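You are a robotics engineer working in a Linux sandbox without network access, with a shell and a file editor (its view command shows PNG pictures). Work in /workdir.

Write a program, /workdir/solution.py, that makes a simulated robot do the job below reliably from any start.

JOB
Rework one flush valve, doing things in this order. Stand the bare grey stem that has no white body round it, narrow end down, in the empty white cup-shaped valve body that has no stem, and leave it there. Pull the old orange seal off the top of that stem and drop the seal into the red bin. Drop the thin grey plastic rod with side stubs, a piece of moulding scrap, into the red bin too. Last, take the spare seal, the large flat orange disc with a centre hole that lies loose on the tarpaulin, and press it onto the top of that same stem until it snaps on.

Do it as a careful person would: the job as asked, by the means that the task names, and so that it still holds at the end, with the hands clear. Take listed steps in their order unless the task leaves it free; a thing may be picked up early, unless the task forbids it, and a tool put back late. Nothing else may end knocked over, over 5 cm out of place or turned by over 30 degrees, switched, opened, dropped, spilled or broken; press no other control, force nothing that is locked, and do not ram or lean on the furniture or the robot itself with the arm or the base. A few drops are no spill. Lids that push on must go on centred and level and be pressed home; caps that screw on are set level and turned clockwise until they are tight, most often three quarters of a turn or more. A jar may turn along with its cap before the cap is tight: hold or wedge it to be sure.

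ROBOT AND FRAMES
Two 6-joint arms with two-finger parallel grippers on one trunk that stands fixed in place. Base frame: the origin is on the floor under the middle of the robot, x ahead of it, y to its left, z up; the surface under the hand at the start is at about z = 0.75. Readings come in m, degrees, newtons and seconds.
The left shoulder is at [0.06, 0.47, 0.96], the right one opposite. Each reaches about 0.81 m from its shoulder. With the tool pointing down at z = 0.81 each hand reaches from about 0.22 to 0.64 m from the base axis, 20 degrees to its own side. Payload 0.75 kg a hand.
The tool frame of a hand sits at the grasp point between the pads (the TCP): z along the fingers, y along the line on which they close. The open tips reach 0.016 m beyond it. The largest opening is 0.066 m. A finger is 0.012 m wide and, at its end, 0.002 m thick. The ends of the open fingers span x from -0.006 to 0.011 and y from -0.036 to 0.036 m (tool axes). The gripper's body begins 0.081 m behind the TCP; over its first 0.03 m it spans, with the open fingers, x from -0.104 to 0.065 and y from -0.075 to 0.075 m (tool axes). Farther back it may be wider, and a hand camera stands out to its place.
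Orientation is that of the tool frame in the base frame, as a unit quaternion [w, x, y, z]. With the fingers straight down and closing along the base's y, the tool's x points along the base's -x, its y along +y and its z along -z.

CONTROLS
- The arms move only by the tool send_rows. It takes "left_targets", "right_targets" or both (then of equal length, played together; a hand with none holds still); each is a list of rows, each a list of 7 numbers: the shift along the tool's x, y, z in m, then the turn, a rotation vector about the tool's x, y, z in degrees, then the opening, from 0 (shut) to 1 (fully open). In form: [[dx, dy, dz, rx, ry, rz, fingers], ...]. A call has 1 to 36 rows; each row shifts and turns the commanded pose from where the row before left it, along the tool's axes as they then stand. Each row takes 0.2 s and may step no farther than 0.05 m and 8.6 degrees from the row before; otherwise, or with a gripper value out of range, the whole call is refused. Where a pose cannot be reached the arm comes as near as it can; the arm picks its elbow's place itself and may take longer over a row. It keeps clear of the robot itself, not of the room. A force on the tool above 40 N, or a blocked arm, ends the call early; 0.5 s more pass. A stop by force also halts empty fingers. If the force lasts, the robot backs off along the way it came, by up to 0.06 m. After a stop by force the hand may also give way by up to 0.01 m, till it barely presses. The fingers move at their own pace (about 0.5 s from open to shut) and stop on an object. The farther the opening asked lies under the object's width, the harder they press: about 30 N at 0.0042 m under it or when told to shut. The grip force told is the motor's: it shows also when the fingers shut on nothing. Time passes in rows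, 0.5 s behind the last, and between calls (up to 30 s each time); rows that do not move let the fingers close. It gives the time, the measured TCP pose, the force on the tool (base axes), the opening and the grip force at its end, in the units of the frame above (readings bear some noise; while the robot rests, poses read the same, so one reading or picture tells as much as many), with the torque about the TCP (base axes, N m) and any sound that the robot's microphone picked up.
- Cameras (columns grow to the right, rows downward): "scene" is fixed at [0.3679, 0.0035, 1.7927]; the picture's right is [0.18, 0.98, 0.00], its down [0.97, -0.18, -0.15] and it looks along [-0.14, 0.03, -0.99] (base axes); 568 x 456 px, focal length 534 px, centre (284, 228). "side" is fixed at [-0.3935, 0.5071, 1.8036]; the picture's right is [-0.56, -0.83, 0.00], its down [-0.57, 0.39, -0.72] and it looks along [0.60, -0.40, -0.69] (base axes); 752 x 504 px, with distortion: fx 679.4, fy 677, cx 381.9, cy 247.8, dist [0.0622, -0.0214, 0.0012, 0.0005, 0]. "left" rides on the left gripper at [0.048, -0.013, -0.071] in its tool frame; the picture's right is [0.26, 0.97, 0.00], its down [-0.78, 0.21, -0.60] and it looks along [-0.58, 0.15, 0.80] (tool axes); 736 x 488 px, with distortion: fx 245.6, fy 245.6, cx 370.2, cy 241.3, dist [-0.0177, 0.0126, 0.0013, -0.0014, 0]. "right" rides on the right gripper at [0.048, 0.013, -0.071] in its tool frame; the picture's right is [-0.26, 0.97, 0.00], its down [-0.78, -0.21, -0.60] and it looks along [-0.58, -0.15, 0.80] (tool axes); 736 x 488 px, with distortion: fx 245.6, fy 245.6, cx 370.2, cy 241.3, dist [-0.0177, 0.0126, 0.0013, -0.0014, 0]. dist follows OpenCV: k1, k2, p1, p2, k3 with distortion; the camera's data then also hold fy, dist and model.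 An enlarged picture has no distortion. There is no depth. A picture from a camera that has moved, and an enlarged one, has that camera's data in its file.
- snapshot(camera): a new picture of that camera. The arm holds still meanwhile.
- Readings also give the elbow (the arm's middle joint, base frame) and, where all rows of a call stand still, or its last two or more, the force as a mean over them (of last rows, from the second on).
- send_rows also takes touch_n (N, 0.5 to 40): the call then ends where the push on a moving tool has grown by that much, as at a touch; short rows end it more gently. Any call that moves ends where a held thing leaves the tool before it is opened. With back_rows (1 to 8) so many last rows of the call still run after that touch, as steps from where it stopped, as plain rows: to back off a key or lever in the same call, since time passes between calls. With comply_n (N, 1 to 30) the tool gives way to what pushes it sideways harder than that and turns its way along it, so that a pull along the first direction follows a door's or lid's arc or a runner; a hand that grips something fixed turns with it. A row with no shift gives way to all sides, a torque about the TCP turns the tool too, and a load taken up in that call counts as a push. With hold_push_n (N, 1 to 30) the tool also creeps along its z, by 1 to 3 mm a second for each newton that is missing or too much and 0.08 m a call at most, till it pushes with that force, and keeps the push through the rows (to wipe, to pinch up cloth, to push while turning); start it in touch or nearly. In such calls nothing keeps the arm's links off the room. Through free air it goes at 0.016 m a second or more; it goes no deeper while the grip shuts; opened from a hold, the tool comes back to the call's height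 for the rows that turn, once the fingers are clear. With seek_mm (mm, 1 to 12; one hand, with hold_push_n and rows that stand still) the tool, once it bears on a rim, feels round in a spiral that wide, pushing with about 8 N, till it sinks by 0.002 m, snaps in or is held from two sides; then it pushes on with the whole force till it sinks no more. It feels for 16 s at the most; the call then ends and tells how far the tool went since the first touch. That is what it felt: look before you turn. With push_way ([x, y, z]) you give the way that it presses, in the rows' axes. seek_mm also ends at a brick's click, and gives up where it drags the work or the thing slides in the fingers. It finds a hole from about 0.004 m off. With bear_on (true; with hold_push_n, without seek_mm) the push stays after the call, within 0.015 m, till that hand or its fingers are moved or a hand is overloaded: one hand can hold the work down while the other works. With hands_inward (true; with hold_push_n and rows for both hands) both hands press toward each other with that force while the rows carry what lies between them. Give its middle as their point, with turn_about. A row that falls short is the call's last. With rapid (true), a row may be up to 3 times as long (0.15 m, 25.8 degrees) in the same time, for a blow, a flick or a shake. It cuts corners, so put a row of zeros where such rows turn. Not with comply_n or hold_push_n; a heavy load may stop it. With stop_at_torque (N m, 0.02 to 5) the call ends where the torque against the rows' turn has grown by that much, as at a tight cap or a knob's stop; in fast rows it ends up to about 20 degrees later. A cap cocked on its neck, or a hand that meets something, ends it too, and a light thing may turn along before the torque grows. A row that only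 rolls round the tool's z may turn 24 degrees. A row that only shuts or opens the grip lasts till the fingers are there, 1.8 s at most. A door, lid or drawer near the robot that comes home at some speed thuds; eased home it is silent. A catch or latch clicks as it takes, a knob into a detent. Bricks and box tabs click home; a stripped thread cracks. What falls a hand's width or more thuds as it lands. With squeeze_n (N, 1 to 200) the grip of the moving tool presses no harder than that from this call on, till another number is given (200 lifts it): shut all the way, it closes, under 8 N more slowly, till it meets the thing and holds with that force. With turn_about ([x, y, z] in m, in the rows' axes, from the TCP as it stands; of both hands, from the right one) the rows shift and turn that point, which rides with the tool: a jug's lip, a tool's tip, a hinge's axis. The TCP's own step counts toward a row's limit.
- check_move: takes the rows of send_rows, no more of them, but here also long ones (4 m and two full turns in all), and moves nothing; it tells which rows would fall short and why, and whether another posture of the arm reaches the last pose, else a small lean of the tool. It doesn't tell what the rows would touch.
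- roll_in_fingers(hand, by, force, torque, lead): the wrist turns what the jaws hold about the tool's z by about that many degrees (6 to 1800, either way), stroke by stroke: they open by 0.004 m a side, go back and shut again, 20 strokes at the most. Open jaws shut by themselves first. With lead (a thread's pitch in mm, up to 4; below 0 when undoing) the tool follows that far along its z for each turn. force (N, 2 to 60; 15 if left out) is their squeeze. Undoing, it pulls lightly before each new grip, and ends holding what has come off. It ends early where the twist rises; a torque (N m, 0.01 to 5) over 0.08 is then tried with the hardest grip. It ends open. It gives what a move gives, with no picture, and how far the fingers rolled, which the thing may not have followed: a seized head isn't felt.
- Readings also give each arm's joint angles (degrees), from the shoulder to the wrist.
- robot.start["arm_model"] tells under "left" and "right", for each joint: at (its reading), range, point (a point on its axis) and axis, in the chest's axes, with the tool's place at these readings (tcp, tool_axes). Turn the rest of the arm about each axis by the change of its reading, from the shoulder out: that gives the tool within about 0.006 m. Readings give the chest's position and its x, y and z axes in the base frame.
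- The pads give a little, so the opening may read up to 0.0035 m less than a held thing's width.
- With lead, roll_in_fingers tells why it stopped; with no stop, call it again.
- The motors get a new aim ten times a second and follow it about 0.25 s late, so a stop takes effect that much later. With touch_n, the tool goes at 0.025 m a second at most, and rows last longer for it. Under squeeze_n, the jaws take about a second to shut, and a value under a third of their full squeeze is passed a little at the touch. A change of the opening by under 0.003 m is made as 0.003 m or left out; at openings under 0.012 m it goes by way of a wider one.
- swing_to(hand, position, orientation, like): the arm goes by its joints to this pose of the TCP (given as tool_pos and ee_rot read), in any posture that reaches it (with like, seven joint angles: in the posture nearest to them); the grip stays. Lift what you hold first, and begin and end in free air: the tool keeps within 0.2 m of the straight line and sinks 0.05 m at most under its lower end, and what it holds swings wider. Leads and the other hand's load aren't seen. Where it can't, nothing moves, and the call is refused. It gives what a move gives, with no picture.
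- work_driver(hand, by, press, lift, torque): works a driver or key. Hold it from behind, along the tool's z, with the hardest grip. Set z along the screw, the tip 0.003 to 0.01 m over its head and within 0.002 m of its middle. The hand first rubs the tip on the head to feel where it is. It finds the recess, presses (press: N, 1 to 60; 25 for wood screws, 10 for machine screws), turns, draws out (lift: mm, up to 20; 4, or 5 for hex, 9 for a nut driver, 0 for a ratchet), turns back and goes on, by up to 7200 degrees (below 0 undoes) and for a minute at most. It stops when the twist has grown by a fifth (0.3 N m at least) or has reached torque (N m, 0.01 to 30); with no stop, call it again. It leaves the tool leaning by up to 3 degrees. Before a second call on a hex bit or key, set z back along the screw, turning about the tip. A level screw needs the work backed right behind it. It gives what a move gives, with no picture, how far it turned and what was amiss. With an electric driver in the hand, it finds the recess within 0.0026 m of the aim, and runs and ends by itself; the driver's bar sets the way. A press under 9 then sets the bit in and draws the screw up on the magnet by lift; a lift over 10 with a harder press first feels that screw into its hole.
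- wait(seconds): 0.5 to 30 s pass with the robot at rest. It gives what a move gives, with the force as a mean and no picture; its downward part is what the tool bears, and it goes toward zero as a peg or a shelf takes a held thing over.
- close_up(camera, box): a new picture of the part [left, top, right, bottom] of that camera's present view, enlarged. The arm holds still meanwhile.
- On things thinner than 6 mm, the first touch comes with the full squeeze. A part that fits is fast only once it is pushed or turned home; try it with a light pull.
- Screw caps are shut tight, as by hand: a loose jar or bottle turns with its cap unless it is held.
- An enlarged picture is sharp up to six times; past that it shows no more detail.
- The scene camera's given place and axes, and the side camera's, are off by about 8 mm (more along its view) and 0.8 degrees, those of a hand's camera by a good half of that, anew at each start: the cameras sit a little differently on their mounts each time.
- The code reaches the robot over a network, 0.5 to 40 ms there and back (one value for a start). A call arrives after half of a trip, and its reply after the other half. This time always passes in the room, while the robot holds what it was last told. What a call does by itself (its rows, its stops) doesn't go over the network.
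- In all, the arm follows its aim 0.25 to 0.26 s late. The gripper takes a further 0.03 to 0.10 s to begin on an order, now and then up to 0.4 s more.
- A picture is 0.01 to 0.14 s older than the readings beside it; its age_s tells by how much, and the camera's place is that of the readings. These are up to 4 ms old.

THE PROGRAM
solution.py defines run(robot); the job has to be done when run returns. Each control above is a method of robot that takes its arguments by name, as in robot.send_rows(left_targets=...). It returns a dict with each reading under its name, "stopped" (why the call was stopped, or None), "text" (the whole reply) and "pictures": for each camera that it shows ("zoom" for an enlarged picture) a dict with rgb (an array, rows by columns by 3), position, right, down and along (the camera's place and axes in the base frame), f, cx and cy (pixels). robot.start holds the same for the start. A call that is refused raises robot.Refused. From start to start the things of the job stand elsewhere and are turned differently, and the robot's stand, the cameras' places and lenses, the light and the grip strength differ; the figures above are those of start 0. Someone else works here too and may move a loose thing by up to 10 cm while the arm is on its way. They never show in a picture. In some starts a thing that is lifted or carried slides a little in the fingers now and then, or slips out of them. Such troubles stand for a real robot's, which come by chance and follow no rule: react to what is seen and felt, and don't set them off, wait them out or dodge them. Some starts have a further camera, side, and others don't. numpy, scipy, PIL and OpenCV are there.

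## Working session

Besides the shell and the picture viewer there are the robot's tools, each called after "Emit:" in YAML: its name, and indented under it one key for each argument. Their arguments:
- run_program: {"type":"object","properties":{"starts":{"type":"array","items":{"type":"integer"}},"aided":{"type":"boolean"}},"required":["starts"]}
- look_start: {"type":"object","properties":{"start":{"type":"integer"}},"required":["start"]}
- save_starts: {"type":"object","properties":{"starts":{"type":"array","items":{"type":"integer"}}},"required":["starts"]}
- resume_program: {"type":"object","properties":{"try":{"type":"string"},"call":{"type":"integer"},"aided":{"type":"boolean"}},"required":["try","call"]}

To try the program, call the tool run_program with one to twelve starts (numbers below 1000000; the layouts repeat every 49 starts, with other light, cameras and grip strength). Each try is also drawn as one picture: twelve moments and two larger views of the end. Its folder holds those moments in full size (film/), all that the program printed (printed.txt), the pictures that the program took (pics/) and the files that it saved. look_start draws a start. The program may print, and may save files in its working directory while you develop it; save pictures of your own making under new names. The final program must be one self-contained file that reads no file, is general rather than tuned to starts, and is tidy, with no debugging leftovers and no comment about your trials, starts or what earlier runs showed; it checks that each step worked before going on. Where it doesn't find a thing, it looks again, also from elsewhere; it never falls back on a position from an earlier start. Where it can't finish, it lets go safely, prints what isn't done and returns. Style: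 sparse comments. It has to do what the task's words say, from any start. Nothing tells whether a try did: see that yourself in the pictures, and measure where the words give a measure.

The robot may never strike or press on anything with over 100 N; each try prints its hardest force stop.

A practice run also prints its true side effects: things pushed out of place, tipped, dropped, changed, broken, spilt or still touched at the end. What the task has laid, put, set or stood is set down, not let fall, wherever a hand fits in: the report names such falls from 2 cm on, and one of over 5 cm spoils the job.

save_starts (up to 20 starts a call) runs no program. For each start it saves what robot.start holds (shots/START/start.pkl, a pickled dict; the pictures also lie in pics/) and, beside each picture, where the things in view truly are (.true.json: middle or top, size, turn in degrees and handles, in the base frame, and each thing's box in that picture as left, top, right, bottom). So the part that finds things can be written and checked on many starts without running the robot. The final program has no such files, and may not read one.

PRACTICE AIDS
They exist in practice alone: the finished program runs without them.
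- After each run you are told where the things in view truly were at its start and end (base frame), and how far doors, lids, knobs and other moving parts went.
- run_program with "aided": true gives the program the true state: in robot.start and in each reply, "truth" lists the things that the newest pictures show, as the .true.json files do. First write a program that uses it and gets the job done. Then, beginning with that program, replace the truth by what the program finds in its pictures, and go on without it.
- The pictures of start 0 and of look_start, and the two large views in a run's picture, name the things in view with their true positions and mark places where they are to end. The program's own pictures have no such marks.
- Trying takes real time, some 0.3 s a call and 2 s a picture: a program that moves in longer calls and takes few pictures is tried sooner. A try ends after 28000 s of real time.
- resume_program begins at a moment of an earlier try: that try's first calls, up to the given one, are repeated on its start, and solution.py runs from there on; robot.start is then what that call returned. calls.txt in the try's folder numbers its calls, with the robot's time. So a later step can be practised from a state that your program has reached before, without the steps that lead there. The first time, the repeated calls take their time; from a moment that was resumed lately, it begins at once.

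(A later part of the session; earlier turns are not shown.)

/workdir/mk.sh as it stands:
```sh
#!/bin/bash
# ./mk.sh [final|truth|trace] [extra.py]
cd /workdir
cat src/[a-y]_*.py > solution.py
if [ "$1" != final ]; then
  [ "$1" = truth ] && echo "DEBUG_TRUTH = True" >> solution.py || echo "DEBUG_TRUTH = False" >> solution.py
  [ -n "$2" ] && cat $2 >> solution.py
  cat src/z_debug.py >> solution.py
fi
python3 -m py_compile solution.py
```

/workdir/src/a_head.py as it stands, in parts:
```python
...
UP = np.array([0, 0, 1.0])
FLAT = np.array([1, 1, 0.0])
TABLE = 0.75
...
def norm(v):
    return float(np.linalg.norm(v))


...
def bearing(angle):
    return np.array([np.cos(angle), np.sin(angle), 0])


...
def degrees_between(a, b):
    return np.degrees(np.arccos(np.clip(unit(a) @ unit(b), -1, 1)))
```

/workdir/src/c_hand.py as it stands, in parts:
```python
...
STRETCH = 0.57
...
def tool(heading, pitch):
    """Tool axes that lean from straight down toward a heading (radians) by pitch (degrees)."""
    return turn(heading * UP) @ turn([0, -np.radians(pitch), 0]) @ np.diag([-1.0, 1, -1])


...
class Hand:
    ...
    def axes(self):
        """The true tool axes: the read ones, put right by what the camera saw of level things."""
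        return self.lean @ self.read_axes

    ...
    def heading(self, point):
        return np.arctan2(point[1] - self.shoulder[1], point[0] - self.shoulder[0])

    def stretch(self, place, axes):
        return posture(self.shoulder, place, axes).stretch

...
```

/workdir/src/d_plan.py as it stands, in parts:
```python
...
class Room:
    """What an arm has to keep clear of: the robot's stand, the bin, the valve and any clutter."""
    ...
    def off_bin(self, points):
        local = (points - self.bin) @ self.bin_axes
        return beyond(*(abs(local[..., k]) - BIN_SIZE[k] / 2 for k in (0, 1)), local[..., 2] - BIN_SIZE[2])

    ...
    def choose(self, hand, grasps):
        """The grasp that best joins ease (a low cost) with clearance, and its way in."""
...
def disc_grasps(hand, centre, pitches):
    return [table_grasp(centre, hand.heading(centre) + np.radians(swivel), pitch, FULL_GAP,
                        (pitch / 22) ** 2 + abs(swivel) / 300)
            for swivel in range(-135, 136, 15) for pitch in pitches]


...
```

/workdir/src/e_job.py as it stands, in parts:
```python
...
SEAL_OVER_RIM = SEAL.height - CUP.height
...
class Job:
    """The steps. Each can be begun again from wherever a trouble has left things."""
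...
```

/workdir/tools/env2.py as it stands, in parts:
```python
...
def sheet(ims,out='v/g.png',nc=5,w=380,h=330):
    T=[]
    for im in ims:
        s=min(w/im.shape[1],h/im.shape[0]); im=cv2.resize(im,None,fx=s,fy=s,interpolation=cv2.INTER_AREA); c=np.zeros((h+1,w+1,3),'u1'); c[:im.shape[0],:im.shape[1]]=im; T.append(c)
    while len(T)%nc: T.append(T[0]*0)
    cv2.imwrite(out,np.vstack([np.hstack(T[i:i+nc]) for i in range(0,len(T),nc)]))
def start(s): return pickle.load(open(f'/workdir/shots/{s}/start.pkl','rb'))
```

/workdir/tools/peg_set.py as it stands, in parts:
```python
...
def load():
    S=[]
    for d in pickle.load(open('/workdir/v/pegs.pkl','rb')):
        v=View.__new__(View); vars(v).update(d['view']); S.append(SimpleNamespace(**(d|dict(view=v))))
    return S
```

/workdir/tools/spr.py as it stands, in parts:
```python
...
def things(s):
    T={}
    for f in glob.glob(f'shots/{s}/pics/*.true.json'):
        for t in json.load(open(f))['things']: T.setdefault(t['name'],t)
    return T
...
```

```bash
cd /workdir && sed -n 312,386p src/e_job.py && cat src/d_plan.py
```

```text
            return 50 * max(0, stretch - STRETCH) + across ** 2 + abs(pitch - 10) / 100 + abs(swivel) / 500, axes

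        axes = min((awkwardness(*pose) for pose in product(range(-90, 91, 10), range(0, 50, 5))),
                   key=lambda option: option[0])[1]
        shift = (spot - self.grip_top(part, top, axes, SHALLOW)) * FLAT
        hand.track(hand.place + 0.003 * UP, axes, slack=0.002 - 0.001 * UP)
        hand.track(hand.place + shift, axes, 0.005, 0.002)
        held = hand.locate(part, hand.place + hand.axes @ self.held.offset, 0.006, 0.5, tilt="free")
        if held and degrees_between(held.axis, UP) > 6:
            lag = part.height * held.axis * FLAT
            hand.track(hand.place - lag, axes, 0.005, 0.002)
            shift -= lag
        self.valve = self.valve + shift
        hand.bear_down(hand.place - 0.003 * UP, axes, 3)
        self.let_go_top()
        return self.valve_top(part)

    def hold_float(self, top):
        hand = self.right
        heading = hand.heading(top)

        def pose(back):
            axes = tool(hand.heading(top), 82)
            return (top - FLOAT_UNDER_SEAL * UP - axes @ PAD
                    - back * (bearing(hand.heading(top)) - 0.3 * UP)), axes

        hand.move(top - 0.3 * bearing(heading) + 0.1 * UP, tool(heading, 35), step=0.04)
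        hand.swing(*pose(0.15))
        hand.move(*pose(0.11))
        for back, span in ((0.075, 0.06), (0.05, 0.02), (0.038, 0.012)):
            found = need(hand.locate(SEAL_FROM_BELOW, top, span, 0.35), "the right hand can't see the stem")
            need(abs((found.centre - top) @ hand.axes[:, 2]) < 0.006 + span / 3, "the stem is not where it was")
            top = found.centre
            hand.track(*pose(back), 0.012, 0.0015 + 0.006 * UP)
        hand.track(*pose(0.004), 0.007, 0.002 + 0.006 * UP)
        hand.fingers(0)
        need(0.047 < hand.gap < 0.056, "the right hand has missed the float")

    def withdraw_right(self):
        hand = self.right
        if hand.past_straight:
            back = -bearing(hand.heading(hand.place))
            hand.ease()
            hand.fingers(1)
            height = hand.place[2]
            for _ in range(6):
                hand.nudge(0.01 * back + np.clip(height + 0.004 - hand.place[2], 0, 0.012) * UP)
            hand.move(hand.aim + 0.07 * back + 0.06 * UP)
            self.point_down(hand)
        self.park(hand)

    def pull_seal(self):
        """The right hand holds the stem down while the left one pulls."""
        if "old seal" in self.taken:
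            return
        left, right = self.left, self.right
        reject_bin, = self.survey("bin")
        spare, rod = self.glance("spare", "sprue")
        loose = [(spare.centre, 0.03)] if spare else []
        loose += [(rod.centre + s * rod.axis, 0.005) for s in np.linspace(-0.05, 0.05, 5)] if rod else []
        top = self.valve_top(SEAL)
        spot = work_spot(Room(reject_bin, top), left, right, loose)
        if norm(spot - top) > 0.015:
            self.home = top if self.home is None else self.home
            top = self.slide_valve(SEAL, top, spot)
        self.hold_float(top)
        self.grip_top(SEAL, top, tool(left.heading(top), self.pitch_for(top)))
        self.link.heard, seal_start, float_start = "", left.place[2], right.place[2]
        try:
            right.nudge(-0.03 * UP)
            for _ in range(40):
                if "pop" in self.link.heard or left.place[2] - seal_start > 0.008:
                    break
                left.nudge(0.003 * UP)
                if right.place[2] > float_start + 0.001 and norm(right.force) < 34:

# ---------------------------------------------------------------- keeping clear

CLEAR_HEIGHT = 1.06
STAND_FRONT, STAND_TOP = 0.18, 0.825


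def box_points(x, y, z):
    ranges = [np.linspace(low, high, int((high - low) / 0.025) + 2) for low, high in (x, y, z)]
    return np.array(list(product(*ranges)))


HAND_BODY = np.concatenate([
    box_points((-0.033, 0.033), (-0.076, 0.076), (-0.112, -0.068)),
    box_points((0.030, 0.065), (-0.028, 0.005), (-0.088, -0.060)),
    box_points((-0.112, -0.040), (-0.024, 0.024), (-0.148, -0.090)),
    box_points((-0.032, 0.032), (-0.032, 0.032), (-0.225, -0.112))])


def finger_points(gap):
    return np.array([(0.003 + x * width, side * (gap / 2 + thickness), z)
                     for x, side in product((-1, 1), repeat=2)
                     for z, width, thickness in ((TIP, 0.006, 0.002), (-0.006, 0.012, 0.011),
                                                 (-0.03, 0.02, 0.022), (-0.058, 0.029, 0.028))])


def beyond(*overhangs):
    """Signed distance from a solid, given how far points lie outside each pair of its faces."""
    overhangs = np.array(overhangs)
    return np.linalg.norm(np.maximum(overhangs, 0), axis=0) + np.minimum(overhangs.max(0), 0)


def off_segment(points, a, b):
    points, a, b = points * FLAT, a * FLAT, b * FLAT
    share = np.clip((points - a) @ (b - a) / max((b - a) @ (b - a), 1e-9), 0, 1)
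    return np.linalg.norm(points - a - share[..., None] * (b - a), axis=-1)


class Room:
    """What an arm has to keep clear of: the robot's stand, the bin, the valve and any clutter."""

    def __init__(self, reject_bin, valve, clutter=(), shift=np.zeros(3)):
        self.bin, self.bin_axes = reject_bin.centre + shift * FLAT, turn(reject_bin.yaw * UP)
        self.valve = valve + shift * FLAT
        clutter = [point + shift * FLAT for point in clutter if norm((point - valve) * FLAT) > 0.13]
        self.clutter = cKDTree(clutter) if clutter else None

    def off_bin(self, points):
        local = (points - self.bin) @ self.bin_axes
        return beyond(*(abs(local[..., k]) - BIN_SIZE[k] / 2 for k in (0, 1)), local[..., 2] - BIN_SIZE[2])

    def distance(self, points):
        out, height = np.linalg.norm((points - self.valve) * FLAT, axis=-1), points[..., 2] - TABLE
        gaps = [self.off_bin(points), beyond(points[..., 0] - STAND_FRONT, points[..., 2] - STAND_TOP),
                beyond(out - 0.039, height - CUP.height), beyond(out - 0.03, height - 0.24)]
        if self.clutter:
            gaps.append(self.clutter.query(points)[0])
        return np.min(gaps, axis=0)

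    def clearance(self, hand, place, axes, gap):
        """The hand's and forearm's least distance from things; -1 where the arm can't take the pose."""
        arm = posture(hand.shoulder, place, axes)
        if arm.stretch > STRETCH + 0.01 or not 20 < arm.bend < 118 or arm.twist > 70 or arm.roll > 145:
            return -1
        forearm = np.linspace(arm.wrist, arm.elbow, 12)
        body = np.r_[HAND_BODY, finger_points(gap)] @ axes.T + place
        return min(self.distance(body).min(), self.distance(forearm).min() - 0.033)

    def way_in(self, hand, place, axes, gap):
        """The best point at a clear height from which a straight move leads to the pose."""
        def worth(entry):
            least = min(self.clearance(hand, p, axes, gap) for p in np.linspace(place, entry, 7))
            return min(least, 0.035) - 0.05 * norm((entry - place) * FLAT), least, entry

        above = place * FLAT + (CLEAR_HEIGHT - 0.02) * UP
        entries = [above] + [above + far * bearing(k * np.pi / 6)
                             for far in (0.05, 0.1, 0.16) for k in range(12)]
        return max(map(worth, entries), key=lambda option: option[0])[1:]

    def choose(self, hand, grasps):
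        """The grasp that best joins ease (a low cost) with clearance, and its way in."""
        def worth(grasp):
            return 40 * min(grasp.clearance, 0.03) - grasp.cost - 3 * (grasp.clearance < 0.008)

        for grasp in grasps:
            grasp.clearance = self.clearance(hand, grasp.place, grasp.axes, grasp.gap)
        best = None
        for grasp in sorted(grasps, key=worth, reverse=True)[:25]:
            if best is not None and worth(grasp) <= worth(best):
                break
            least, grasp.entry = self.way_in(hand, grasp.place + 0.03 * UP, grasp.axes, grasp.gap)
            grasp.clearance = min(grasp.clearance, least)
            best = grasp if best is None else max(best, grasp, key=worth)
        best.worth = worth(best)
        return best


def table_grasp(point, heading, pitch, gap, cost):
    """The pose in which the fingertips' lowest corners touch the table either side of a point."""
    axes, slope = tool(heading, pitch), np.sin(np.radians(pitch))
    offset = 0.002 * abs(slope) * UP - axes @ [PAD[0] + 0.003 * np.clip(10 * slope, -1, 1), 0, TIP]
    return SimpleNamespace(place=point * FLAT + TABLE * UP + offset, offset=offset, axes=axes, heading=heading,
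                           gap=gap, cost=cost)


def disc_grasps(hand, centre, pitches):
    return [table_grasp(centre, hand.heading(centre) + np.radians(swivel), pitch, FULL_GAP,
                        (pitch / 22) ** 2 + abs(swivel) / 300)
            for swivel in range(-135, 136, 15) for pitch in pitches]


def rod_grasps(hand, rod, room):
    """Ways to take a rod: across it, askew so that it swings square, or by first raking it into the open."""
    options, line = [], rod.centre + np.linspace(-0.05, 0.05, 11)[:, None] * rod.axis
    for along, flip, skew, pitch in product((0, -0.02, 0.02, -0.034, 0.034), (0, np.pi),
                                            (0, -20, 20, -35, 35, -50, 50, -90, 90), range(-45, 46, 9)):
        spin, point, rake = np.radians(skew), rod.centre + along * rod.axis, None
        heading = np.arctan2(rod.axis[1], rod.axis[0]) + flip + spin
        cost = (pitch / 50) ** 2 + (along / 0.055) ** 2
        if abs(skew) < 90:
            gap = min(FULL_GAP, (0.026 + 0.008 * abs(np.sin(spin))) / np.cos(spin))
            cost += (skew / 55) ** 2 + abs(skew * pitch) / 1200
            free = not skew or room.distance(point + (line - point) @ turn(spin * UP).T).min() > 0.008
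        else:
            point, gap, cost = point + 0.011 * bearing(heading), 0.045, cost + 1.2
            rake = -0.06 * bearing(heading)
            free = abs(along) < 0.03 and room.distance(line + rake).min() > room.distance(line).min() + 0.02
        grasp = table_grasp(point, heading, pitch, gap, cost)
        grasp.from_rod, grasp.rake = grasp.place - rod.centre, rake
        view = hand.view(hand.picture, grasp.place + 0.08 * UP, grasp.axes)
        if free and view.inside(view.project(line)).mean() > 0.6:
            if rake is None or room.clearance(hand, grasp.place + rake, grasp.axes, gap) > 0.01:
                options.append(grasp)
    return options


def work_spot(room, left, right, loose):
    """The handiest place for the valve that both hands reach, past the loose things (point, radius)."""
    def cost(spot):
        reach = norm((spot - right.shoulder) * FLAT)
        total = norm(spot - room.valve) + 8 * max(0, reach - 0.725) + 8 * max(0, 0.6 - reach)
        total += 3 * max(0, norm((spot - left.shoulder) * FLAT) - 0.53) + 8 * max(0, 0.25 - spot[0])
        total += 3 * max(0, 0.14 - room.off_bin(spot * FLAT + TABLE * UP))
        brush = [0.05 + radius - off_segment(point, room.valve, spot) for point, radius in loose]
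        crowd = [0.12 - norm((point - spot) * FLAT) for point, _ in loose]
        return total + (8 * max([0] + brush) + 0.7 * max([0] + crowd)) * (norm(spot - room.valve) > 0)

    return min((room.valve + far * bearing(k * np.pi / 18)
                for far in np.arange(0, 0.22, 0.01) for k in range(36)), key=cost)
```

```bash
cd /workdir && cat src/b_vision.py
```

```text
# ---------------------------------------------------------------- seeing

def blur(image, sigma):
    return cv2.GaussianBlur(image, (0, 0), sigma)


def sample(image, uv):
    return map_coordinates(image, [uv[..., 1], uv[..., 0]], order=1, mode="nearest")


def peaks(score, count, spacing):
    score = score.copy()
    for _ in range(count):
        i, j = np.unravel_index(score.argmax(), score.shape)
        yield i, j, score[i, j]
        score[max(0, i - spacing):i + spacing, max(0, j - spacing):j + spacing] = -9


def edges(image, uv, normal, reach):
    """The steepest rise along each normal, to a fraction of a pixel, and its height."""
    offsets = np.arange(-reach, reach + 0.1, 0.25)
    line = uv[:, None] + offsets[None, :, None] * normal[:, None]
    rise = sample(image, line + normal[:, None]) - sample(image, line - normal[:, None])
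    best = rise.argmax(1)
    i, j = np.arange(len(best)), np.clip(best, 2, len(offsets) - 3)
    a, b, c = rise[i, j - 2], rise[i, j], rise[i, j + 2]
    shift = offsets[j] + 0.5 * np.clip((a - c) / np.minimum(2 * (a - 2 * b + c), -1e-9), -1, 1)
    return uv + shift[:, None] * normal, b * (j == best)


class View:
    """A picture with the pose of its camera."""

    def __init__(self, picture, axes=None, place=None):
        self.rgb = picture["rgb"]
        self.size = np.array(self.rgb.shape[1::-1])
        given = np.column_stack([picture["right"], picture["down"], picture["along"]])
        self.axes = given if axes is None else axes
        self.place = np.array(picture["position"], float) if place is None else place
        self.focal = np.array([picture["f"], picture.get("fy", picture["f"])])
        self.middle = np.array([picture["cx"], picture["cy"]])
        self.dist = picture.get("dist")

    def pixels(self, rays):
        xy = rays[..., :2] / np.maximum(rays[..., 2:], 1e-3)
        if self.dist is not None:
            k1, k2, p1, p2, k3 = self.dist
            x, y = xy[..., 0], xy[..., 1]
            r = np.minimum(x * x + y * y, 4)
            xy = np.stack([x * k + 2 * p1 * x * y + p2 * (r + 2 * x * x),
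                           y * k + p1 * (r + 2 * y * y) + 2 * p2 * x * y], -1)
        return xy * self.focal + self.middle

    def project(self, points):
        return self.pixels((np.asarray(points) - self.place) @ self.axes)

    def inside(self, uv, margin=0):
        return ((uv > margin) & (uv < self.size - 1 - margin)).all(-1)

    def scale(self, point):
        return self.focal[0] / max((point - self.place) @ self.axes[:, 2], 0.03)

    def paint(self, name):
        r, g, b = cv2.split(self.rgb.astype("f4"))
        if name == "pale":
            return np.minimum(np.minimum(r, g), b) / 255
        amount = {"red": r - g, "orange": np.minimum(r - b, 4 * (g - b)),
                  "crimson": r - g - 2 * np.maximum(g - b - 0.05 * r, 0)}[name]
        return np.clip(amount / (r + 40), 0, 1)

    def plan(self, image, z, area, cell):
        """The image laid flat on the plane at height z: values, where seen, and the points."""
        (x0, y0), (x1, y1) = area
        x, y = np.meshgrid(np.arange(x0, x1, cell), np.arange(y0, y1, cell), indexing="ij")
        points = np.stack([x, y, np.full_like(x, z)], -1)
        uv = self.project(points)
        smooth = blur(image, np.clip(0.4 * cell * self.scale(points.mean((0, 1))), 0.3, 3))
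        return sample(smooth, uv), self.inside(uv), points


def around(point, radius):
    return point[:2] - radius, point[:2] + radius


def circle(radius, count):
    a = np.linspace(0, 2 * np.pi, count, endpoint=False)
    return radius * np.c_[np.cos(a), np.sin(a), 0 * a]


def painted_share(view, paint, centre, radius):
    """The share of a level circle that shows this colour."""
    uv = view.project(centre + circle(radius, 36))
    return np.mean((sample(view.paint(paint), uv) > 0.25) & view.inside(uv))


def clutter_round(view, centre):
    """Points that fill the white things lying round a place, taken to be about as high as they are wide."""
    flat, seen, points = view.plan(view.paint("pale"), TABLE + 0.04, around(centre, 0.25), 0.008)
    white = (flat > np.percentile(flat, 30) + 0.25) & seen
    white = cv2.morphologyEx(white.astype("u1"), cv2.MORPH_OPEN, np.ones((2, 2)))
    height = 0.025 + 0.02 * cv2.distanceTransform(white, cv2.DIST_L2, 3)
    return np.concatenate([points[(white > 0) & (height > z)] + (z - 0.04) * UP for z in np.arange(0.01, 0.11, 0.01)])


def silhouette(view, part, centre, axis, count=120):
    """Points on a round part's outline, in its own frame, and their outward normals in the view."""
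    points = np.concatenate([circle(radius, 180) + z * UP for radius, z in part.outline])
    uv = view.project(points @ tilt_to(axis).T + centre)
    hull = cv2.convexHull(uv.astype("f4"), returnPoints=False)[:, 0]
    hull = np.r_[hull, hull[0]]
    sides = np.diff(uv[hull], axis=0)
    lengths = np.linalg.norm(sides, axis=1) + 1e-9
    bridging = abs(np.diff(hull // 180)) > 1
    ends = np.cumsum(lengths * ~bridging)
    along = (np.arange(count) + 0.5) / count * ends[-1]
    i = np.searchsorted(ends, along)
    w = ((ends[i] - along) / lengths[i])[:, None]
    return (points[hull[i]] * w + points[hull[i + 1]] * (1 - w),
            np.c_[sides[i, 1], -sides[i, 0]] / lengths[i, None])


def fit_round(view, image, part, centre, axis=UP, rigid=0):
    """Centre and axis of a round part from its outline; fit is the share of the outline found.

    The axis is kept as given for the first rigid of the five passes."""
    base, state = tilt_to(axis), np.r_[centre, 0, 0]

    def place(points, s):
        return view.project(points @ tilt_to(unit(base @ [s[3], s[4], 1])).T + s[:3])

    widest = np.clip(0.004 * view.scale(centre), 3, 14)
    for k, reach in enumerate([*np.geomspace(widest, 2.5, 4), 2.5]):
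        points, out = silhouette(view, part, state[:3], unit(base @ [state[3], state[4], 1]))
        found, rise = edges(image, place(points, state), -out, reach)
        ok = (rise > 0.04) & view.inside(found, 3)
        if ok.sum() < 25:
            return None
        free = np.array([1, 1, 1, k >= rigid, k >= rigid])
        result = least_squares(
            lambda s: np.r_[((place(points[ok], s * free) - found[ok]) * out[ok]).sum(1), s[3:] * 3],
            state, x_scale=[1e-3] * 3 + [0.02] * 2, loss="cauchy", f_scale=max(0.5, reach / 6),
            max_nfev=25)
        state = result.x * free
    return SimpleNamespace(centre=state[:3], axis=unit(base @ [state[3], state[4], 1]),
                           fit=(abs(result.fun[:-2]) < 1).sum() / len(points))


def locate_round(view, part, guess, span, axis=UP, rigid=3):
    """The round part within span of a guess, whatever its height."""
    image = view.paint(part.paint)
    distance, radius = norm(guess - view.place), part.outline[1][0]
    ray = unit(guess - view.place)
    across = unit(np.cross(view.axes[:, 1], ray))
    steps = np.arange(-span, span + 1e-9, radius / 10)
    depths = min(0.18 * distance, span) * np.linspace(-1, 1, 7)
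    shifts = np.stack(np.meshgrid(steps, steps, depths), -1)
    shifts = shifts.reshape(-1, 3) @ np.array([across, np.cross(ray, across), ray])
    points, out = silhouette(view, part, guess, axis, 32)
    width = max(1.5, 0.1 * radius * view.scale(guess))
    soft = blur(image, width / 2)
    uv = view.project((points @ tilt_to(axis).T + guess)[None] + shifts[:, None])
    step = np.clip(sample(soft, uv - width * out) - sample(soft, uv + width * out), -0.2, 0.2)
    score = (step * view.inside(uv)).mean(1).reshape(-1, len(depths))
    starts = shifts.reshape(-1, len(depths), 3)[score.argmax(0), np.arange(len(depths))]
    starts, sharp, fits = starts[np.argsort(-score.max(0))], blur(image, 1), []
    for shift in (*starts, 0):
        found = fit_round(view, sharp, part, guess + shift, axis, rigid)
        if found and norm(found.centre - guess) < 1.5 * span + 0.005:
            fits.append(found)
            if found.fit > 0.8:
                break
    return max(fits, key=lambda found: found.fit, default=None)


def find_round(view, part, area=BENCH):
    """All such parts that stand upright at their proper height on the bench, the best first."""
    cell, radius, image = 0.002, part.outline[1][0], view.paint(part.paint)
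    flat, seen, points = view.plan(image, TABLE + part.height, area, cell)
    slope = np.gradient(blur(flat, 1))
    size = np.hypot(*slope) + 0.02
    x, y = np.mgrid[-26:27, -26:27] * cell
    r = np.hypot(x, y) + 1e-9
    ring = np.exp(-0.5 * ((r - radius) / cell) ** 2)
    score = sum(cv2.filter2D((g * seen / size).astype("f4"), -1, -ring * k / r / ring.sum(),
                             borderType=cv2.BORDER_CONSTANT) for g, k in zip(slope, (x, y)))
    parts, sharp = [], blur(image, 0.8)
    for i, j, value in peaks(score, 8, 12):
        fits = [fit_round(view, sharp, part, points[i, j], rigid=k) for k in (5, 2) if value > 0.2]
        fits = [f for f in fits if f and f.fit > 0.6 and degrees_between(f.axis, UP) < 12]
        if not fits:
            continue
        found = max(fits, key=lambda f: f.fit)
        ray = found.centre - view.place
        if abs(found.centre[2] - points[i, j, 2]) > 0.02 + 0.05 * norm(ray):
            continue
        if part.paint == "orange" and np.median(sample(image, view.project(found.centre + circle(0.013, 24)))) < 0.3:
            continue
        found.centre = view.place + ray * (points[i, j, 2] - view.place[2]) / ray[2]
        found.rank = found.fit + value
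        if found.rank > 1.15 and all(norm(found.centre - other.centre) > 0.015 for other in parts):
            parts.append(found)
    return sorted(parts, key=lambda found: -found.rank)


def find_peg(seal, z):
    """The peg's top at height z, from its rim and its dark collar as seen through the seal's hole."""
    view, out = seal.view, circle(1, 72)
    image = np.log(blur(view.paint("pale"), 0.8) + 0.05)

    def contrast(centres, radius, margin):
        rays = centres[:, None] + radius * out - view.place
        seen = True
        for face in (-0.5, 0.5):
            hole = seal.centre + face * SEAL_THICKNESS * seal.axis - view.place
            through = rays * (hole @ seal.axis / (rays @ seal.axis))[..., None]
            seen = seen & (np.linalg.norm(through - hole, axis=-1) < PEG_RADIUS - margin)
        inner, outer = (sample(image, view.project(view.place + rays + d * out)) for d in (-0.00025, 0.00025))
        return (np.tanh((inner - outer) / 0.4) * seen).sum(1)

    best = seal.centre * FLAT + z * UP
    for span, step in ((0.008, 0.00025), (0.0005, 0.00005)):
        x, y = np.mgrid[-span:span + 1e-9:step, -span:span + 1e-9:step].reshape(2, -1)
        centres = best + np.c_[x, y, 0 * x]
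        score = (contrast(centres, PEG_RADIUS, 0.0003) - 1.5 * contrast(centres - 0.0035 * UP, COLLAR_RADIUS, 0.0007)
                 - 700 * np.linalg.norm((centres - seal.centre) * FLAT, axis=1))
        best = centres[score.argmax()]
    return SimpleNamespace(centre=best) if score.max() > 8 else None


def has_sunk(seal):
    """Whether the peg has come up through the seal's hole, and so hides the hole's far wall."""
    away = unit(np.cross(seal.axis, np.cross(seal.centre - seal.view.place, seal.axis)))
    wall = [seal.centre - 0.0006 * seal.axis + PEG_RADIUS * turn(a * seal.axis) @ away
            for a in np.linspace(-0.6, 0.6, 15)]
    return np.median(sample(seal.view.paint("red"), seal.view.project(wall))) < 0.25


def find_rods(view, area, shortest=0.085):
    """Thin pale rods on the table, the best first: centre, direction and seen length."""
    cell = 0.001
    flat, seen, points = view.plan(view.paint("pale"), TABLE + SPRUE_RADIUS, area, cell)
    ridge = cv2.morphologyEx(np.log(flat + 0.04), cv2.MORPH_TOPHAT,
                             cv2.getStructuringElement(cv2.MORPH_ELLIPSE, (17, 17)))
    rods, red = [], view.paint("red")
    for level in (0.3, 0.4, 0.5, 0.65, 0.8):
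        count, labels, stats, _ = cv2.connectedComponentsWithStats(((ridge > level) & seen).astype("u1"))
        for k in range(1, count):
            if not 150 < stats[k, cv2.CC_STAT_AREA] < 1100:
                continue
            blob = labels == k
            middle = points[blob].mean(0)
            along, across, _ = np.linalg.svd(points[blob] - middle, full_matrices=False)[2]
            s, t = (points[blob] - middle) @ along, (points[blob] - middle) @ across
            length = np.ptp(s)
            if not shortest < length < 0.116 or t.std() > 0.0032:
                continue
            centre = middle + along * (s.max() + s.min()) / 2
            line = centre + np.linspace(-0.4, 0.4, 20)[:, None] * length * along
            on, left, right = (sample(flat, ((line + d * across)[:, :2] - area[0])[:, ::-1] / cell)
                               for d in (0, 0.009, -0.009))
            contrast = np.percentile(np.log((on + 0.04) / (np.maximum(left, right) + 0.04)), 25)
            rank = contrast - 10 * abs(length - SPRUE_LENGTH) - abs(contrast / 2 - level) / 4
            grey = np.median(sample(red, view.project(line))) < 0.12
            if grey and np.median(on) > 0.25 and contrast > 0.3 and rank > 0:
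                rods.append(SimpleNamespace(centre=centre, axis=along, length=length, rank=rank))
    return sorted(rods, key=lambda rod: -rod.rank)


def bin_corners(centre, yaw, margin=0):
    shape = [(x * w, y * w, z) for x, y in product((-0.5, 0.5), repeat=2) for z, w in ((0, 0.94), (1, 0.99))]
    return (shape * (BIN_SIZE + 2 * margin * FLAT)) @ turn(yaw * UP).T + [centre[0], centre[1], TABLE]


def bin_shadow(view, centre, yaw, margin=0):
    mask = np.zeros(view.rgb.shape[:2], "u1")
    corners = view.project(bin_corners(centre, yaw, margin)).astype("i4")
    return cv2.fillConvexPoly(mask, cv2.convexHull(corners), 1) > 0


def bin_colour(view):
    return cv2.morphologyEx((view.paint("crimson") > 0.3).astype("u1"), cv2.MORPH_OPEN, np.ones((3, 3)))


def bin_has_moved(view, known):
    """Whether red shows outside the bin's known place; an arm over the bin does not mislead this."""
    near, far = (bin_shadow(view, known.centre, known.yaw, margin) for margin in (0.02, 0.08))
    return bin_colour(view)[far & ~near].sum() > 0.001 * view.scale(known.centre) ** 2


def find_bin(view):
    red = bin_colour(view)
    flat, seen, points = view.plan(red.astype("f4"), TABLE + 0.06, BENCH, 0.005)
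    share = cv2.boxFilter((flat * seen).astype("f4"), -1, (41, 41), borderType=cv2.BORDER_CONSTANT)
    i, j, value = next(peaks(share, 1, 1))
    if value < 0.4:
        return None
    count, labels, stats, _ = cv2.connectedComponentsWithStats(red)
    parts = [k for k in np.unique(labels[bin_shadow(view, points[i, j], 0)])
             if k and stats[k, cv2.CC_STAT_AREA] > 60]
    outline = cv2.convexHull(np.argwhere(np.isin(labels, parts))[:, ::-1].astype("f4"))[:, 0]
    ways = circle(1, 72)[:, :2].T
    extent = (outline @ ways).max(0)
    whole = view.inside(outline[(outline @ ways).argmax(0)], 2)

    def misfit(s):
        return ((view.project(bin_corners(s, s[2])) @ ways).max(0) - extent)[whole]

    tolerance = 0.004 * view.scale(points[i, j])
    result = min((least_squares(misfit, [*points[i, j, :2], yaw], x_scale=[0.01, 0.01, 0.1],
                                loss="cauchy", f_scale=tolerance) for yaw in np.arange(4) * np.pi / 4),
                 key=lambda r: r.cost)
    fit = (abs(result.fun) < 2 * tolerance).sum() / len(whole)
    return SimpleNamespace(centre=np.r_[result.x[:2], TABLE], yaw=result.x[2], fit=fit) if fit > 0.5 else None


def fingertip_outline(gap):
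    points, tangents = [], []
    for side in (-1, 1):
        y = side * gap / 2
        corners = np.array([[0.0130, y + side * 0.01065, -0.006], [0.0084, y + side * 0.0013, 0.016],
                            [0.0084, y, 0.016], [-0.0018, y, 0.016],
                            [-0.0091, y + side * 0.00195, -0.006]])
        for a, b, count in ((0, 1, 14), (2, 3, 10), (3, 4, 14)):
            for w in np.linspace(0.12, 0.88, count):
                points.append(corners[a] * (1 - w) + corners[b] * w)
                tangents.append(side * unit(corners[b] - corners[a]))
    return np.array(points), np.array(tangents)


def fit_mount(views, gaps):
    """A hand camera's true pose in the tool frame, from where it sees the fingertips."""
    shots = []
    for view, gap in zip(views, gaps):
        points, tangents = fingertip_outline(gap)
        way = view.project(points + 1e-4 * tangents) - view.project(points)
        normals = np.c_[-way[:, 1], way[:, 0]] / np.linalg.norm(way, axis=1)[:, None]
        shots.append((view, (points - view.place) @ view.axes, normals,
                      np.log(view.rgb.max(2).astype("f4") + 12)))
    shifts = np.mgrid[-14:14.1:0.8, -12:12.1:0.8, -26:26:2].reshape(3, -1).T / 1000
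    score = 0
    for view, rays, normals, image in shots:
        uv, soft = view.pixels(rays[None, ::2] - shifts[:, None]), blur(image, 2.5)
        step = sample(soft, uv + 4 * normals[::2]) - sample(soft, uv - 4 * normals[::2])
        score = score + np.clip(step, -0.3, 0.3).mean(1)
    error = np.r_[shifts[score.argmax()], 0, 0, 0]
    spread = np.array([0.006, 0.006, 0.012, 0.009, 0.009, 0.009])

    def place(view, rays, e):
        return view.pixels((rays - e[:3]) @ turn(e[3:]))

    for reach in (10, 6, 3):
        found = [edges(blur(image, 1), place(view, rays, error), normals, reach)
                 for view, rays, normals, image in shots]
        result = least_squares(
            lambda e: np.concatenate([((place(view, rays, e) - uv) * normals).sum(1)[rise > 0.1]
                                      for (view, rays, normals, _), (uv, rise) in zip(shots, found)]
                                     + [e / spread]),
            error, x_scale=1e-3, loss="soft_l1", f_scale=0.7)
        error = result.x
    view = views[0]
    return SimpleNamespace(axes=view.axes @ turn(error[3:]), place=view.place + view.axes @ error[:3],
                           fit=(abs(result.fun[:-6]) < 1).sum() / sum(len(shot[1]) for shot in shots))
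```

```bash
cd /workdir && cat src/z_debug.py && cat tv.sh tools/ed.py && ls tests tools && cat tests/slide_log.py
```

```text
# ---- development tracing
np.set_printoptions(precision=4, suppress=True, linewidth=220)
TR = {}
def _t(h): return f"{h.link.readings['time']:6.1f} {h.side[0].upper()}"
def _mm(v): return np.round(np.asarray(v) * 1e3, 1)
_call = Link.call
def call(s, control, **k):
    o = _call(s, control, **k)
    for t in o.get("truth") or []: TR[t["name"]] = t
    for l in o["text"].split("\n"):
        if l.startswith("heard") or (o.get("stopped") and not l.startswith(("left", "right", "chest", "time"))): print(f"{s.readings['time']:6.1f}   TEXT call {s.robot.n}", l[:300])
    return o
Link.call = call
def wrap(cls, name, after):
    f = getattr(cls, name)
    def g(s, *a, **k):
        r = f(s, *a, **k); after(s, r, *a, **k); return r
    setattr(cls, name, g)
def truth(robot):
    o = robot.snapshot(camera=CAMS[-1])
    for t in o.get("truth") or []: TR[t["name"]] = t
    if o.get("truth"): print("         truth", *[f"{k}{TR[n]['centre']}/{TR[n]['tilt']}" for k, n in (("stem", "pull-out valve stem"), ("cup", "take-apart flush valve"), ("old", "orange seal"), ("spare", "spare seal"), ("rod", "plastic sprue")) if n in TR])
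def pname(p): return [k for k in ("SEAL", "SEAL_FROM_BELOW", "SPARE", "FLANGE", "CUP") if globals()[k] is p][0]
wrap(Hand, "locate", lambda s, r, part, guess, *a, **k: print(_t(s), "locate", pname(part), *((r.centre, "d", _mm(r.centre - guess), "n", np.degrees(r.axis[:2]).round(1), f"fit {r.fit:.2f}") if r else ("NONE", guess))))
wrap(Hand, "track", lambda s, r, place, *a, **k: print(_t(s), "track", place, "err", _mm(s.place - place), "off", _mm(s.aim - s.place), "F", s.force))
wrap(Hand, "fingers", lambda s, r, g: print(_t(s), "fingers", g, s.gap, s.place, "F", s.force))
LOUD = [0]
wrap(Hand, "nudge", lambda s, r, d, *a: LOUD[0] and print(_t(s), "   nudge", _mm(d), "at", _mm(s.place), "F", s.force))
def loud(cls, name):
    f = getattr(cls, name)
    def g(*a, **k):
        LOUD[0] += 1
        try: return f(*a, **k)
        finally: LOUD[0] -= 1
    setattr(cls, name, g)
loud(Hand, "push")
_hs = has_sunk
def has_sunk(seal):
    r = _hs(seal); r and print("          sunk")
    return r
_fp = find_peg
def find_peg(seal, z):
    r = _fp(seal, z)
    print("          peg", None if r is None else _mm(r.centre - seal.centre))
    return r
wrap(Hand, "bear_down", lambda s, r, c, *a, **k: print(_t(s), "bear", "at", _mm(s.place - c), "free", r, "F", s.force, "off", _mm(s.aim - s.place)))
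wrap(Hand, "ease", lambda s, r, *a: print(_t(s), "ease", s.place, "F", s.force))
wrap(Hand, "calibrate", lambda s, r: print(_t(s), "mount", s.mount.place, round(s.mount.fit, 2)))
wrap(Hand, "swing", lambda s, r, *a: print(_t(s), "swing", s.place, s.link.readings[s.side + "_joint angles"]))
wrap(Job, "glance", lambda s, r, *a, **k: print(_t(s.left), "glance", *[f"{n}{t and t.centre}" for n, t in zip(a, r)]))
wrap(Job, "vantage", lambda s, r, f, *a: print(_t(s.left), "vantage", _mm(r[0] + r[1] @ s.held.offset - f)))
wrap(Job, "let_go_top", lambda s, r, *a: print(_t(s.left), "let go"))
wrap(Job, "recover", lambda s, r: print(_t(s.left), "recovered at call", s.link.robot.n, "load", s.load))
wrap(Job, "locate_sprue", lambda s, r, rod, *a: print(_t(s.left), "sprue", r.centre, "d", _mm(r.centre - rod.centre), f"len {r.length:.4f} ang {degrees_between(r.axis, rod.axis):.1f}"))
wrap(Room, "choose", lambda s, r, h, *a: print(_t(h), "grasp", f"clear {r.clearance:.3f} cost {r.cost:.2f} gap {r.gap:.3f} z", r.axes[:, 2], "y", r.axes[:, 1], "entry", _mm(r.entry - r.place)))
if DEBUG_TRUTH:
    for _n in ("insert", "slide_valve", "hold_float", "withdraw_right", "seated", "leave", "recover", "turn_over"):
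        wrap(Job, _n, lambda s, r, *a, **k: truth(s.link.robot))
import pickle, base64, zlib, copy
CAMS = []
class Counted:
    def __init__(s, robot, n=0): s._r, s.n, s.start, s.Refused = robot, n, robot.start, robot.Refused
    def __getattr__(s, k):
        f = getattr(s._r, k)
        def g(**a):
            s.n += 1
            return f(**a)
        return g
def _state(job):
    def hand(h):
        d = {k: v for k, v in vars(h).items() if k != "link"}
        d["picture"] = dict(d["picture"], rgb=np.zeros(d["picture"]["rgb"].shape, "u1"))
        return d
    d = {k: hand(v) if isinstance(v, Hand) else v for k, v in vars(job).items() if k != "link"}
    d["readings"] = {k: v for k, v in job.link.readings.items() if k != "pictures"}
    return d
STEPS = ["prepare", "stand_stem", "pull_seal", "bin_seal", "slide_home", "bin_sprue", "fit_spare"]
def _save(job, name, file):
    open(f"state_{file}.txt", "w").write(f"RESUME = ({name!r}, {job.link.robot.n}, {base64.b64encode(zlib.compress(pickle.dumps(_state(job))))!r})\n")
DONE = []
def checkpoint(name):
    def after(job, r, *a, **k):
        CAMS[:] = job.cameras; DONE[:] = [name]
        print(f"== {name} done at call {job.link.robot.n}, {job.link.readings['time']:.0f} s")
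        _save(job, name, name)
    wrap(Job, name, after)
for _n in STEPS: checkpoint(_n)
wrap(Job, "recover", lambda job, r: _save(job, DONE[0], f"call{job.link.robot.n}"))
if "RESUME" in globals():
    DONE[:] = [RESUME[0]]
    def _init(job, robot):
        d = pickle.loads(zlib.decompress(base64.b64decode(RESUME[2])))
        job.link = Link(robot); job.link.readings = d.pop("readings")
        for k in ("left", "right"):
            h = Hand.__new__(Hand); vars(h).update(d[k], link=job.link); d[k] = h
        vars(job).update(d); job.taken = Counter(job.taken); CAMS[:] = job.cameras
    Job.__init__ = _init
    for _n in STEPS[:STEPS.index(RESUME[0]) + 1]: setattr(Job, _n, lambda s: None)
_run = run
def run(robot):
    import sys, traceback, builtins
    class Tee:
        def __init__(s): s.f = open("trace.txt", "w"); s.last = []
        def write(s, t): s.f.write(t); s.f.flush(); s.last.append(t)
        def flush(s): pass
    out, sys.stdout = sys.stdout, Tee()
    try: _run(Counted(robot, RESUME[1] if 'RESUME' in globals() else 0))
    except BaseException: print(traceback.format_exc())
    finally:
        t, sys.stdout = sys.stdout, out
        L = "".join(t.last).strip().split("\n")
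        print("\n".join([l for l in L if l.startswith(("Trouble", "Not", "Done"))] + L[-1:])[-900:])
#!/bin/bash
# ./tv.sh run t0 t1 [grep -v pattern]
awk -v a=$2 -v b=$3 '$1+0>0{t=$1+0} t>=a && t<=b' /workdir/runs/$1/trace.txt | grep -v "${4:-nudge\|ease\|vantage}" | sed 's/ *truth/  truth/; s/ old\[[^]]*\]\/[0-9]*//; s/ rod\[.*//; s/; the commanded pose.*//; s/  */ /g' | cut -c1-150
def sub(path, old, new, count=1):
    s=open(path).read()
    assert s.count(old)>=1, (path, old[:60])
    assert count!=1 or s.count(old)==1, (path, old[:60], s.count(old))
    open(path,'w').write(s.replace(old,new))
def between(path, a, b, new):
    s=open(path).read(); i=s.index(a); j=s.index(b,i)
    open(path,'w').write(s[:i]+new+s[j:])
A,V,H,P,J,Z=['/workdir/src/'+n+'.py' for n in ('a_head','b_vision','c_hand','d_plan','e_job','z_debug')]
tests:
askew.py
slide_log.py

tools:
a4.py
callpic.py
ed.py
env.py
env2.py
fing_fit.py
fl_set.py
grid.py
layouts.py
mont.py
names.py
peg_set.py
spr.py
state.py
t_fl.py
t_peg.py
t_peg3.py
t_plan.py
t_plan2.py
t_plan3.py
t_plan4.py
t_round.py
t_spr.py
_sv=Job.slide_valve
def _slide(s,*a):
    _n=Hand.nudge
    def n(h,d,axes=None):
        _n(h,d,axes)
        print(_t(h),'N',_mm(d),'at',_mm(h.place),'F',h.force,'rot',np.degrees(rotvec(h.axes@axes.T)).round(1) if axes is not None else '', 'gap',h.gap, np.round(h.link.readings['left_joint angles'],0))
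    Hand.nudge=n
    try: _sv(s,*a)
    finally: raise SystemExit
Job.slide_valve=_slide
```

```bash
cd /workdir && cat tools/env2.py | head -40 && cat tools/t_plan4.py && ./mk.sh final && echo ok
```

```text
import os,json,pickle,glob,sys
sys.path.insert(0,'/workdir')
for _f in sorted(glob.glob('/workdir/src/[a-y]_*.py')): exec(open(_f).read())
np.set_printoptions(precision=4,suppress=True,linewidth=200)
from tools.spr import things
def loadpic(path):
    d=json.load(open(path.replace('.png','.json'))); d['rgb']=cv2.imread(path)[:,:,::-1].copy()
    for k in ('position','right','down','along'): d[k]=np.array(d[k])
    return d
def draw(v,*uvs):
    im=v.rgb[:,:,::-1].copy()
    for uv in uvs:
        for u in np.reshape(uv,(-1,2)): cv2.circle(im,(int(round(u[0]*8)),int(round(u[1]*8))),8,(0,255,0),-1,cv2.LINE_AA,3)
    return im
def sheet(ims,out='v/g.png',nc=5,w=380,h=330):
    T=[]
    for im in ims:
        s=min(w/im.shape[1],h/im.shape[0]); im=cv2.resize(im,None,fx=s,fy=s,interpolation=cv2.INTER_AREA); c=np.zeros((h+1,w+1,3),'u1'); c[:im.shape[0],:im.shape[1]]=im; T.append(c)
    while len(T)%nc: T.append(T[0]*0)
    cv2.imwrite(out,np.vstack([np.hstack(T[i:i+nc]) for i in range(0,len(T),nc)]))
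def start(s): return pickle.load(open(f'/workdir/shots/{s}/start.pkl','rb'))
from tools.env2 import *
import time
class Rb: pass
def mk(s):
    r=Rb(); r.start=start(s); return Job(r)
for s in (range(49) if len(sys.argv)<2 else map(int,sys.argv[1:])):
    T=things(s); j=mk(s); h=j.left
    c=np.array(T['plastic sprue']['centre']); ax=bearing(np.radians(T['plastic sprue']['yaw']))
    b=SimpleNamespace(centre=np.r_[T['reject bin']['centre'][:2],TABLE],yaw=0.)
    v=np.r_[T['take-apart flush valve']['centre'][:2],TABLE+.118]
    room=Room(b,v); rod=SimpleNamespace(centre=c,axis=ax)
    t=time.time(); g=room.choose(h,rod_grasps(h,rod,room))
    skew=90-degrees_between(g.axes[:,1],ax); pitch=degrees_between(g.axes[:,2],-UP)*np.sign(g.axes[:,2]@bearing(g.heading))
    if g.cost>0.35 or g.clearance<0.02: print(s,c[:2],int(T['plastic sprue']['yaw']),f'bin {room.off_bin(c)*1e3:.0f} cup {norm((c-v)*FLAT)*1e3:.0f} | skew {skew:.0f} pitch {pitch:.0f} rake {g.rake} clear {g.clearance*1e3:.0f} cost {g.cost:.2f} worth {g.worth:.2f} {time.time()-t:.1f}s')
ok
```

```bash
cd /workdir && cat > tools/t_plan5.py <<'E'
from tools.env2 import *
class Rb: pass
def mk(s):
    r=Rb(); r.start=start(s); return Job(r)
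for s in range(49):
    T=things(s); j=mk(s); h=j.left
    c=np.r_[T['spare seal']['centre'][:2],TABLE+.002]
    b=SimpleNamespace(centre=np.r_[T['reject bin']['centre'][:2],TABLE],yaw=0.)
    v=np.r_[T['take-apart flush valve']['centre'][:2],TABLE+.118]
    above=v+(SEAL_OVER_RIM+0.06)*UP
    pv=min(p for p in range(-10,60,5) if h.stretch(above,tool(h.heading(above),p))<STRETCH)
    pv2=min(p for p in range(-10,60,5) if h.stretch(above-0.04*UP,tool(h.heading(above),p))<STRETCH)
    pitches=[p for p in range(-10,36,5) if p>20 or p>=pv]
    room=Room(b,v)
    g=room.choose(h,disc_grasps(h,c,pitches)); g2=room.choose(h,disc_grasps(h,c,[-5,0,5]))
    pit=lambda g: degrees_between(g.axes[:,2],-UP)*np.sign(g.axes[:,2]@bearing(g.heading))
    if abs(pit(g))>6 or g.clearance<0.02 or pv>0: print(s,'valve',f'{norm((v-h.shoulder)*FLAT):.3f} pv {pv} {pv2} | spare {norm((c-h.shoulder)*FLAT):.3f} bin {room.off_bin(c)*1e3:.0f} cup {norm((c-v)*FLAT)*1e3:.0f} | pitch {pit(g):.0f} clear {g.clearance*1e3:.0f} | upright clear {g2.clearance*1e3:.0f}')
E
python3 tools/t_plan5.py 2>&1 | tail -40 || true; PYTHONPATH=/workdir python3 tools/t_plan5.py | tail -40
```

```text
Traceback (most recent call last):
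  File "/workdir/tools/t_plan5.py", line 7, in <module>
    c=np.r_[T['spare seal']['centre'][:2],TABLE+.002]
            ~^^^^^^^^^^^^^^
KeyError: 'spare seal'Traceback (most recent call last):
  File "/workdir/tools/t_plan5.py", line 1, in <module>
    from tools.env2 import *
  File "/workdir/tools/env2.py", line 3, in <module>
    for _f in sorted(glob.glob('/workdir/src/[a-y]_*.py')): exec(open(_f).read())
                                                            ~~~~^^^^^^^^^^^^^^^^^
  File "<string>", line 6, in <module>
ModuleNotFoundError: No module named 'cv2'
```

```bash
cd /workdir && cat tools/spr.py | head -20; python3 - <<E
from tools.spr import things
print(things(0).keys())
import json,glob
for f in glob.glob('shots/0/pics/*.true.json'): print(f,[t['name'] for t in (lambda d: d if isinstance(d,list) else d.get('things'))(json.load(open(f)))])
E
```

```text
import json,glob,numpy as np
def things(s):
    T={}
    for f in glob.glob(f'shots/{s}/pics/*.true.json'):
        for t in json.load(open(f))['things']: T.setdefault(t['name'],t)
    return T
if __name__=='__main__':
  for s in range(49):
    T=things(s)
    if 'plastic sprue' not in T: print(s,'none'); continue
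    p=np.array(T['plastic sprue']['centre'][:2]); y=T['plastic sprue']['yaw']; b=np.array(T['reject bin']['centre'][:2]); c=np.array(T['take-apart flush valve']['centre'][:2]); st=np.array(T['pull-out valve stem']['centre'][:2])
    db=np.linalg.norm(np.maximum(abs(p-b)-[.1,.13],0))
    print(s,'spr',p,int(y),'bin %.0f cup %.0f stem %.0f  L %.2f R %.2f'%(db*1e3,np.linalg.norm(p-c)*1e3,np.linalg.norm(p-st)*1e3,np.linalg.norm(p-[.06,.47]),np.linalg.norm(p-[.06,-.47])),'cup',c)
dict_keys(['pull-out valve stem', 'take-apart flush valve', 'orange seal', 'reject bin', 'plastic sprue', 'spare seal', 'rubber washer', 'torn rubber washer', 'valve base'])
shots/0/pics/000_side.true.json ['pull-out valve stem', 'take-apart flush valve', 'orange seal', 'reject bin', 'plastic sprue', 'spare seal', 'rubber washer', 'rubber washer', 'rubber washer', 'rubber washer', 'rubber washer', 'rubber washer', 'rubber washer', 'torn rubber washer', 'valve base', 'rubber washer']
shots/0/pics/000_scene.true.json ['pull-out valve stem', 'take-apart flush valve', 'orange seal', 'reject bin', 'plastic sprue', 'spare seal', 'rubber washer', 'rubber washer', 'rubber washer', 'rubber washer', 'rubber washer', 'rubber washer', 'rubber washer', 'torn rubber washer', 'valve base', 'rubber washer']
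shots/0/pics/000_right.true.json ['pull-out valve stem', 'take-apart flush valve', 'orange seal', 'reject bin', 'plastic sprue', 'spare seal', 'rubber washer', 'rubber washer', 'rubber washer', 'rubber washer', 'rubber washer', 'rubber washer', 'rubber washer', 'torn rubber washer', 'valve base', 'rubber washer']
shots/0/pics/000_left.true.json ['pull-out valve stem', 'take-apart flush valve', 'orange seal', 'reject bin', 'plastic sprue', 'spare seal', 'rubber washer', 'rubber washer', 'rubber washer', 'rubber washer', 'rubber washer', 'rubber washer', 'rubber washer', 'torn rubber washer', 'valve base', 'rubber washer']
```

```bash
cd /workdir && sed -i "s/^    T=things(s); j=mk(s); h=j.left/    T=things(s); j=mk(s); h=j.left\n    if 'spare seal' not in T and s+49<60: T=things(s+49)\n    if 'spare seal' not in T or 'take-apart flush valve' not in T: print(s,'unseen'); continue/" tools/t_plan5.py && python3 - < tools/t_plan5.py | tail -45
```

```text
8 unseen
10 unseen
12 valve 0.453 pv -10 -10 | spare 0.585 bin 253 cup 151 | pitch 10 clear 27 | upright clear 13
13 unseen
15 unseen
16 unseen
17 valve 0.453 pv -10 -10 | spare 0.585 bin 253 cup 151 | pitch 10 clear 27 | upright clear 13
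20 valve 0.453 pv -10 -10 | spare 0.585 bin 253 cup 151 | pitch 10 clear 27 | upright clear 13
23 valve 0.463 pv -5 -10 | spare 0.604 bin 253 cup 151 | pitch 15 clear 16 | upright clear -1000
24 unseen
27 unseen
28 unseen
32 valve 0.422 pv -10 -10 | spare 0.560 bin 253 cup 151 | pitch -10 clear 27 | upright clear 15
35 unseen
37 unseen
47 valve 0.453 pv -10 -10 | spare 0.585 bin 253 cup 151 | pitch 10 clear 27 | upright clear 13
```

```bash
cd /workdir && python3 - <<E
from tools.env2 import *
ims=[]
for s in (23,12,32,0):
    ims.append(cv2.imread(f'shots/{s}/pics/000_scene.png'))
    for f in glob.glob(f'shots/{s}/pics/000_scene.true.json'):
        if s in (23,):
            for t in json.load(open(f))['things']: print(t['name'],t['centre'],t['size'])
sheet(ims,'v/g.png',2,568,456)
E
```

```text
pull-out valve stem [0.53, 0.08, 0.869] [0.059, 0.059, 0.238]
take-apart flush valve [0.45, 0.22, 0.809] [0.078, 0.078, 0.118]
orange seal [0.53, 0.08, 0.985] [0.058, 0.058, 0.004]
reject bin [0.42, -0.17, 0.812] [0.2, 0.26, 0.125]
plastic sprue [0.297, 0.028, 0.753] [0.099, 0.011, 0.007]
spare seal [0.6, 0.2, 0.752] [0.058, 0.058, 0.004]
```

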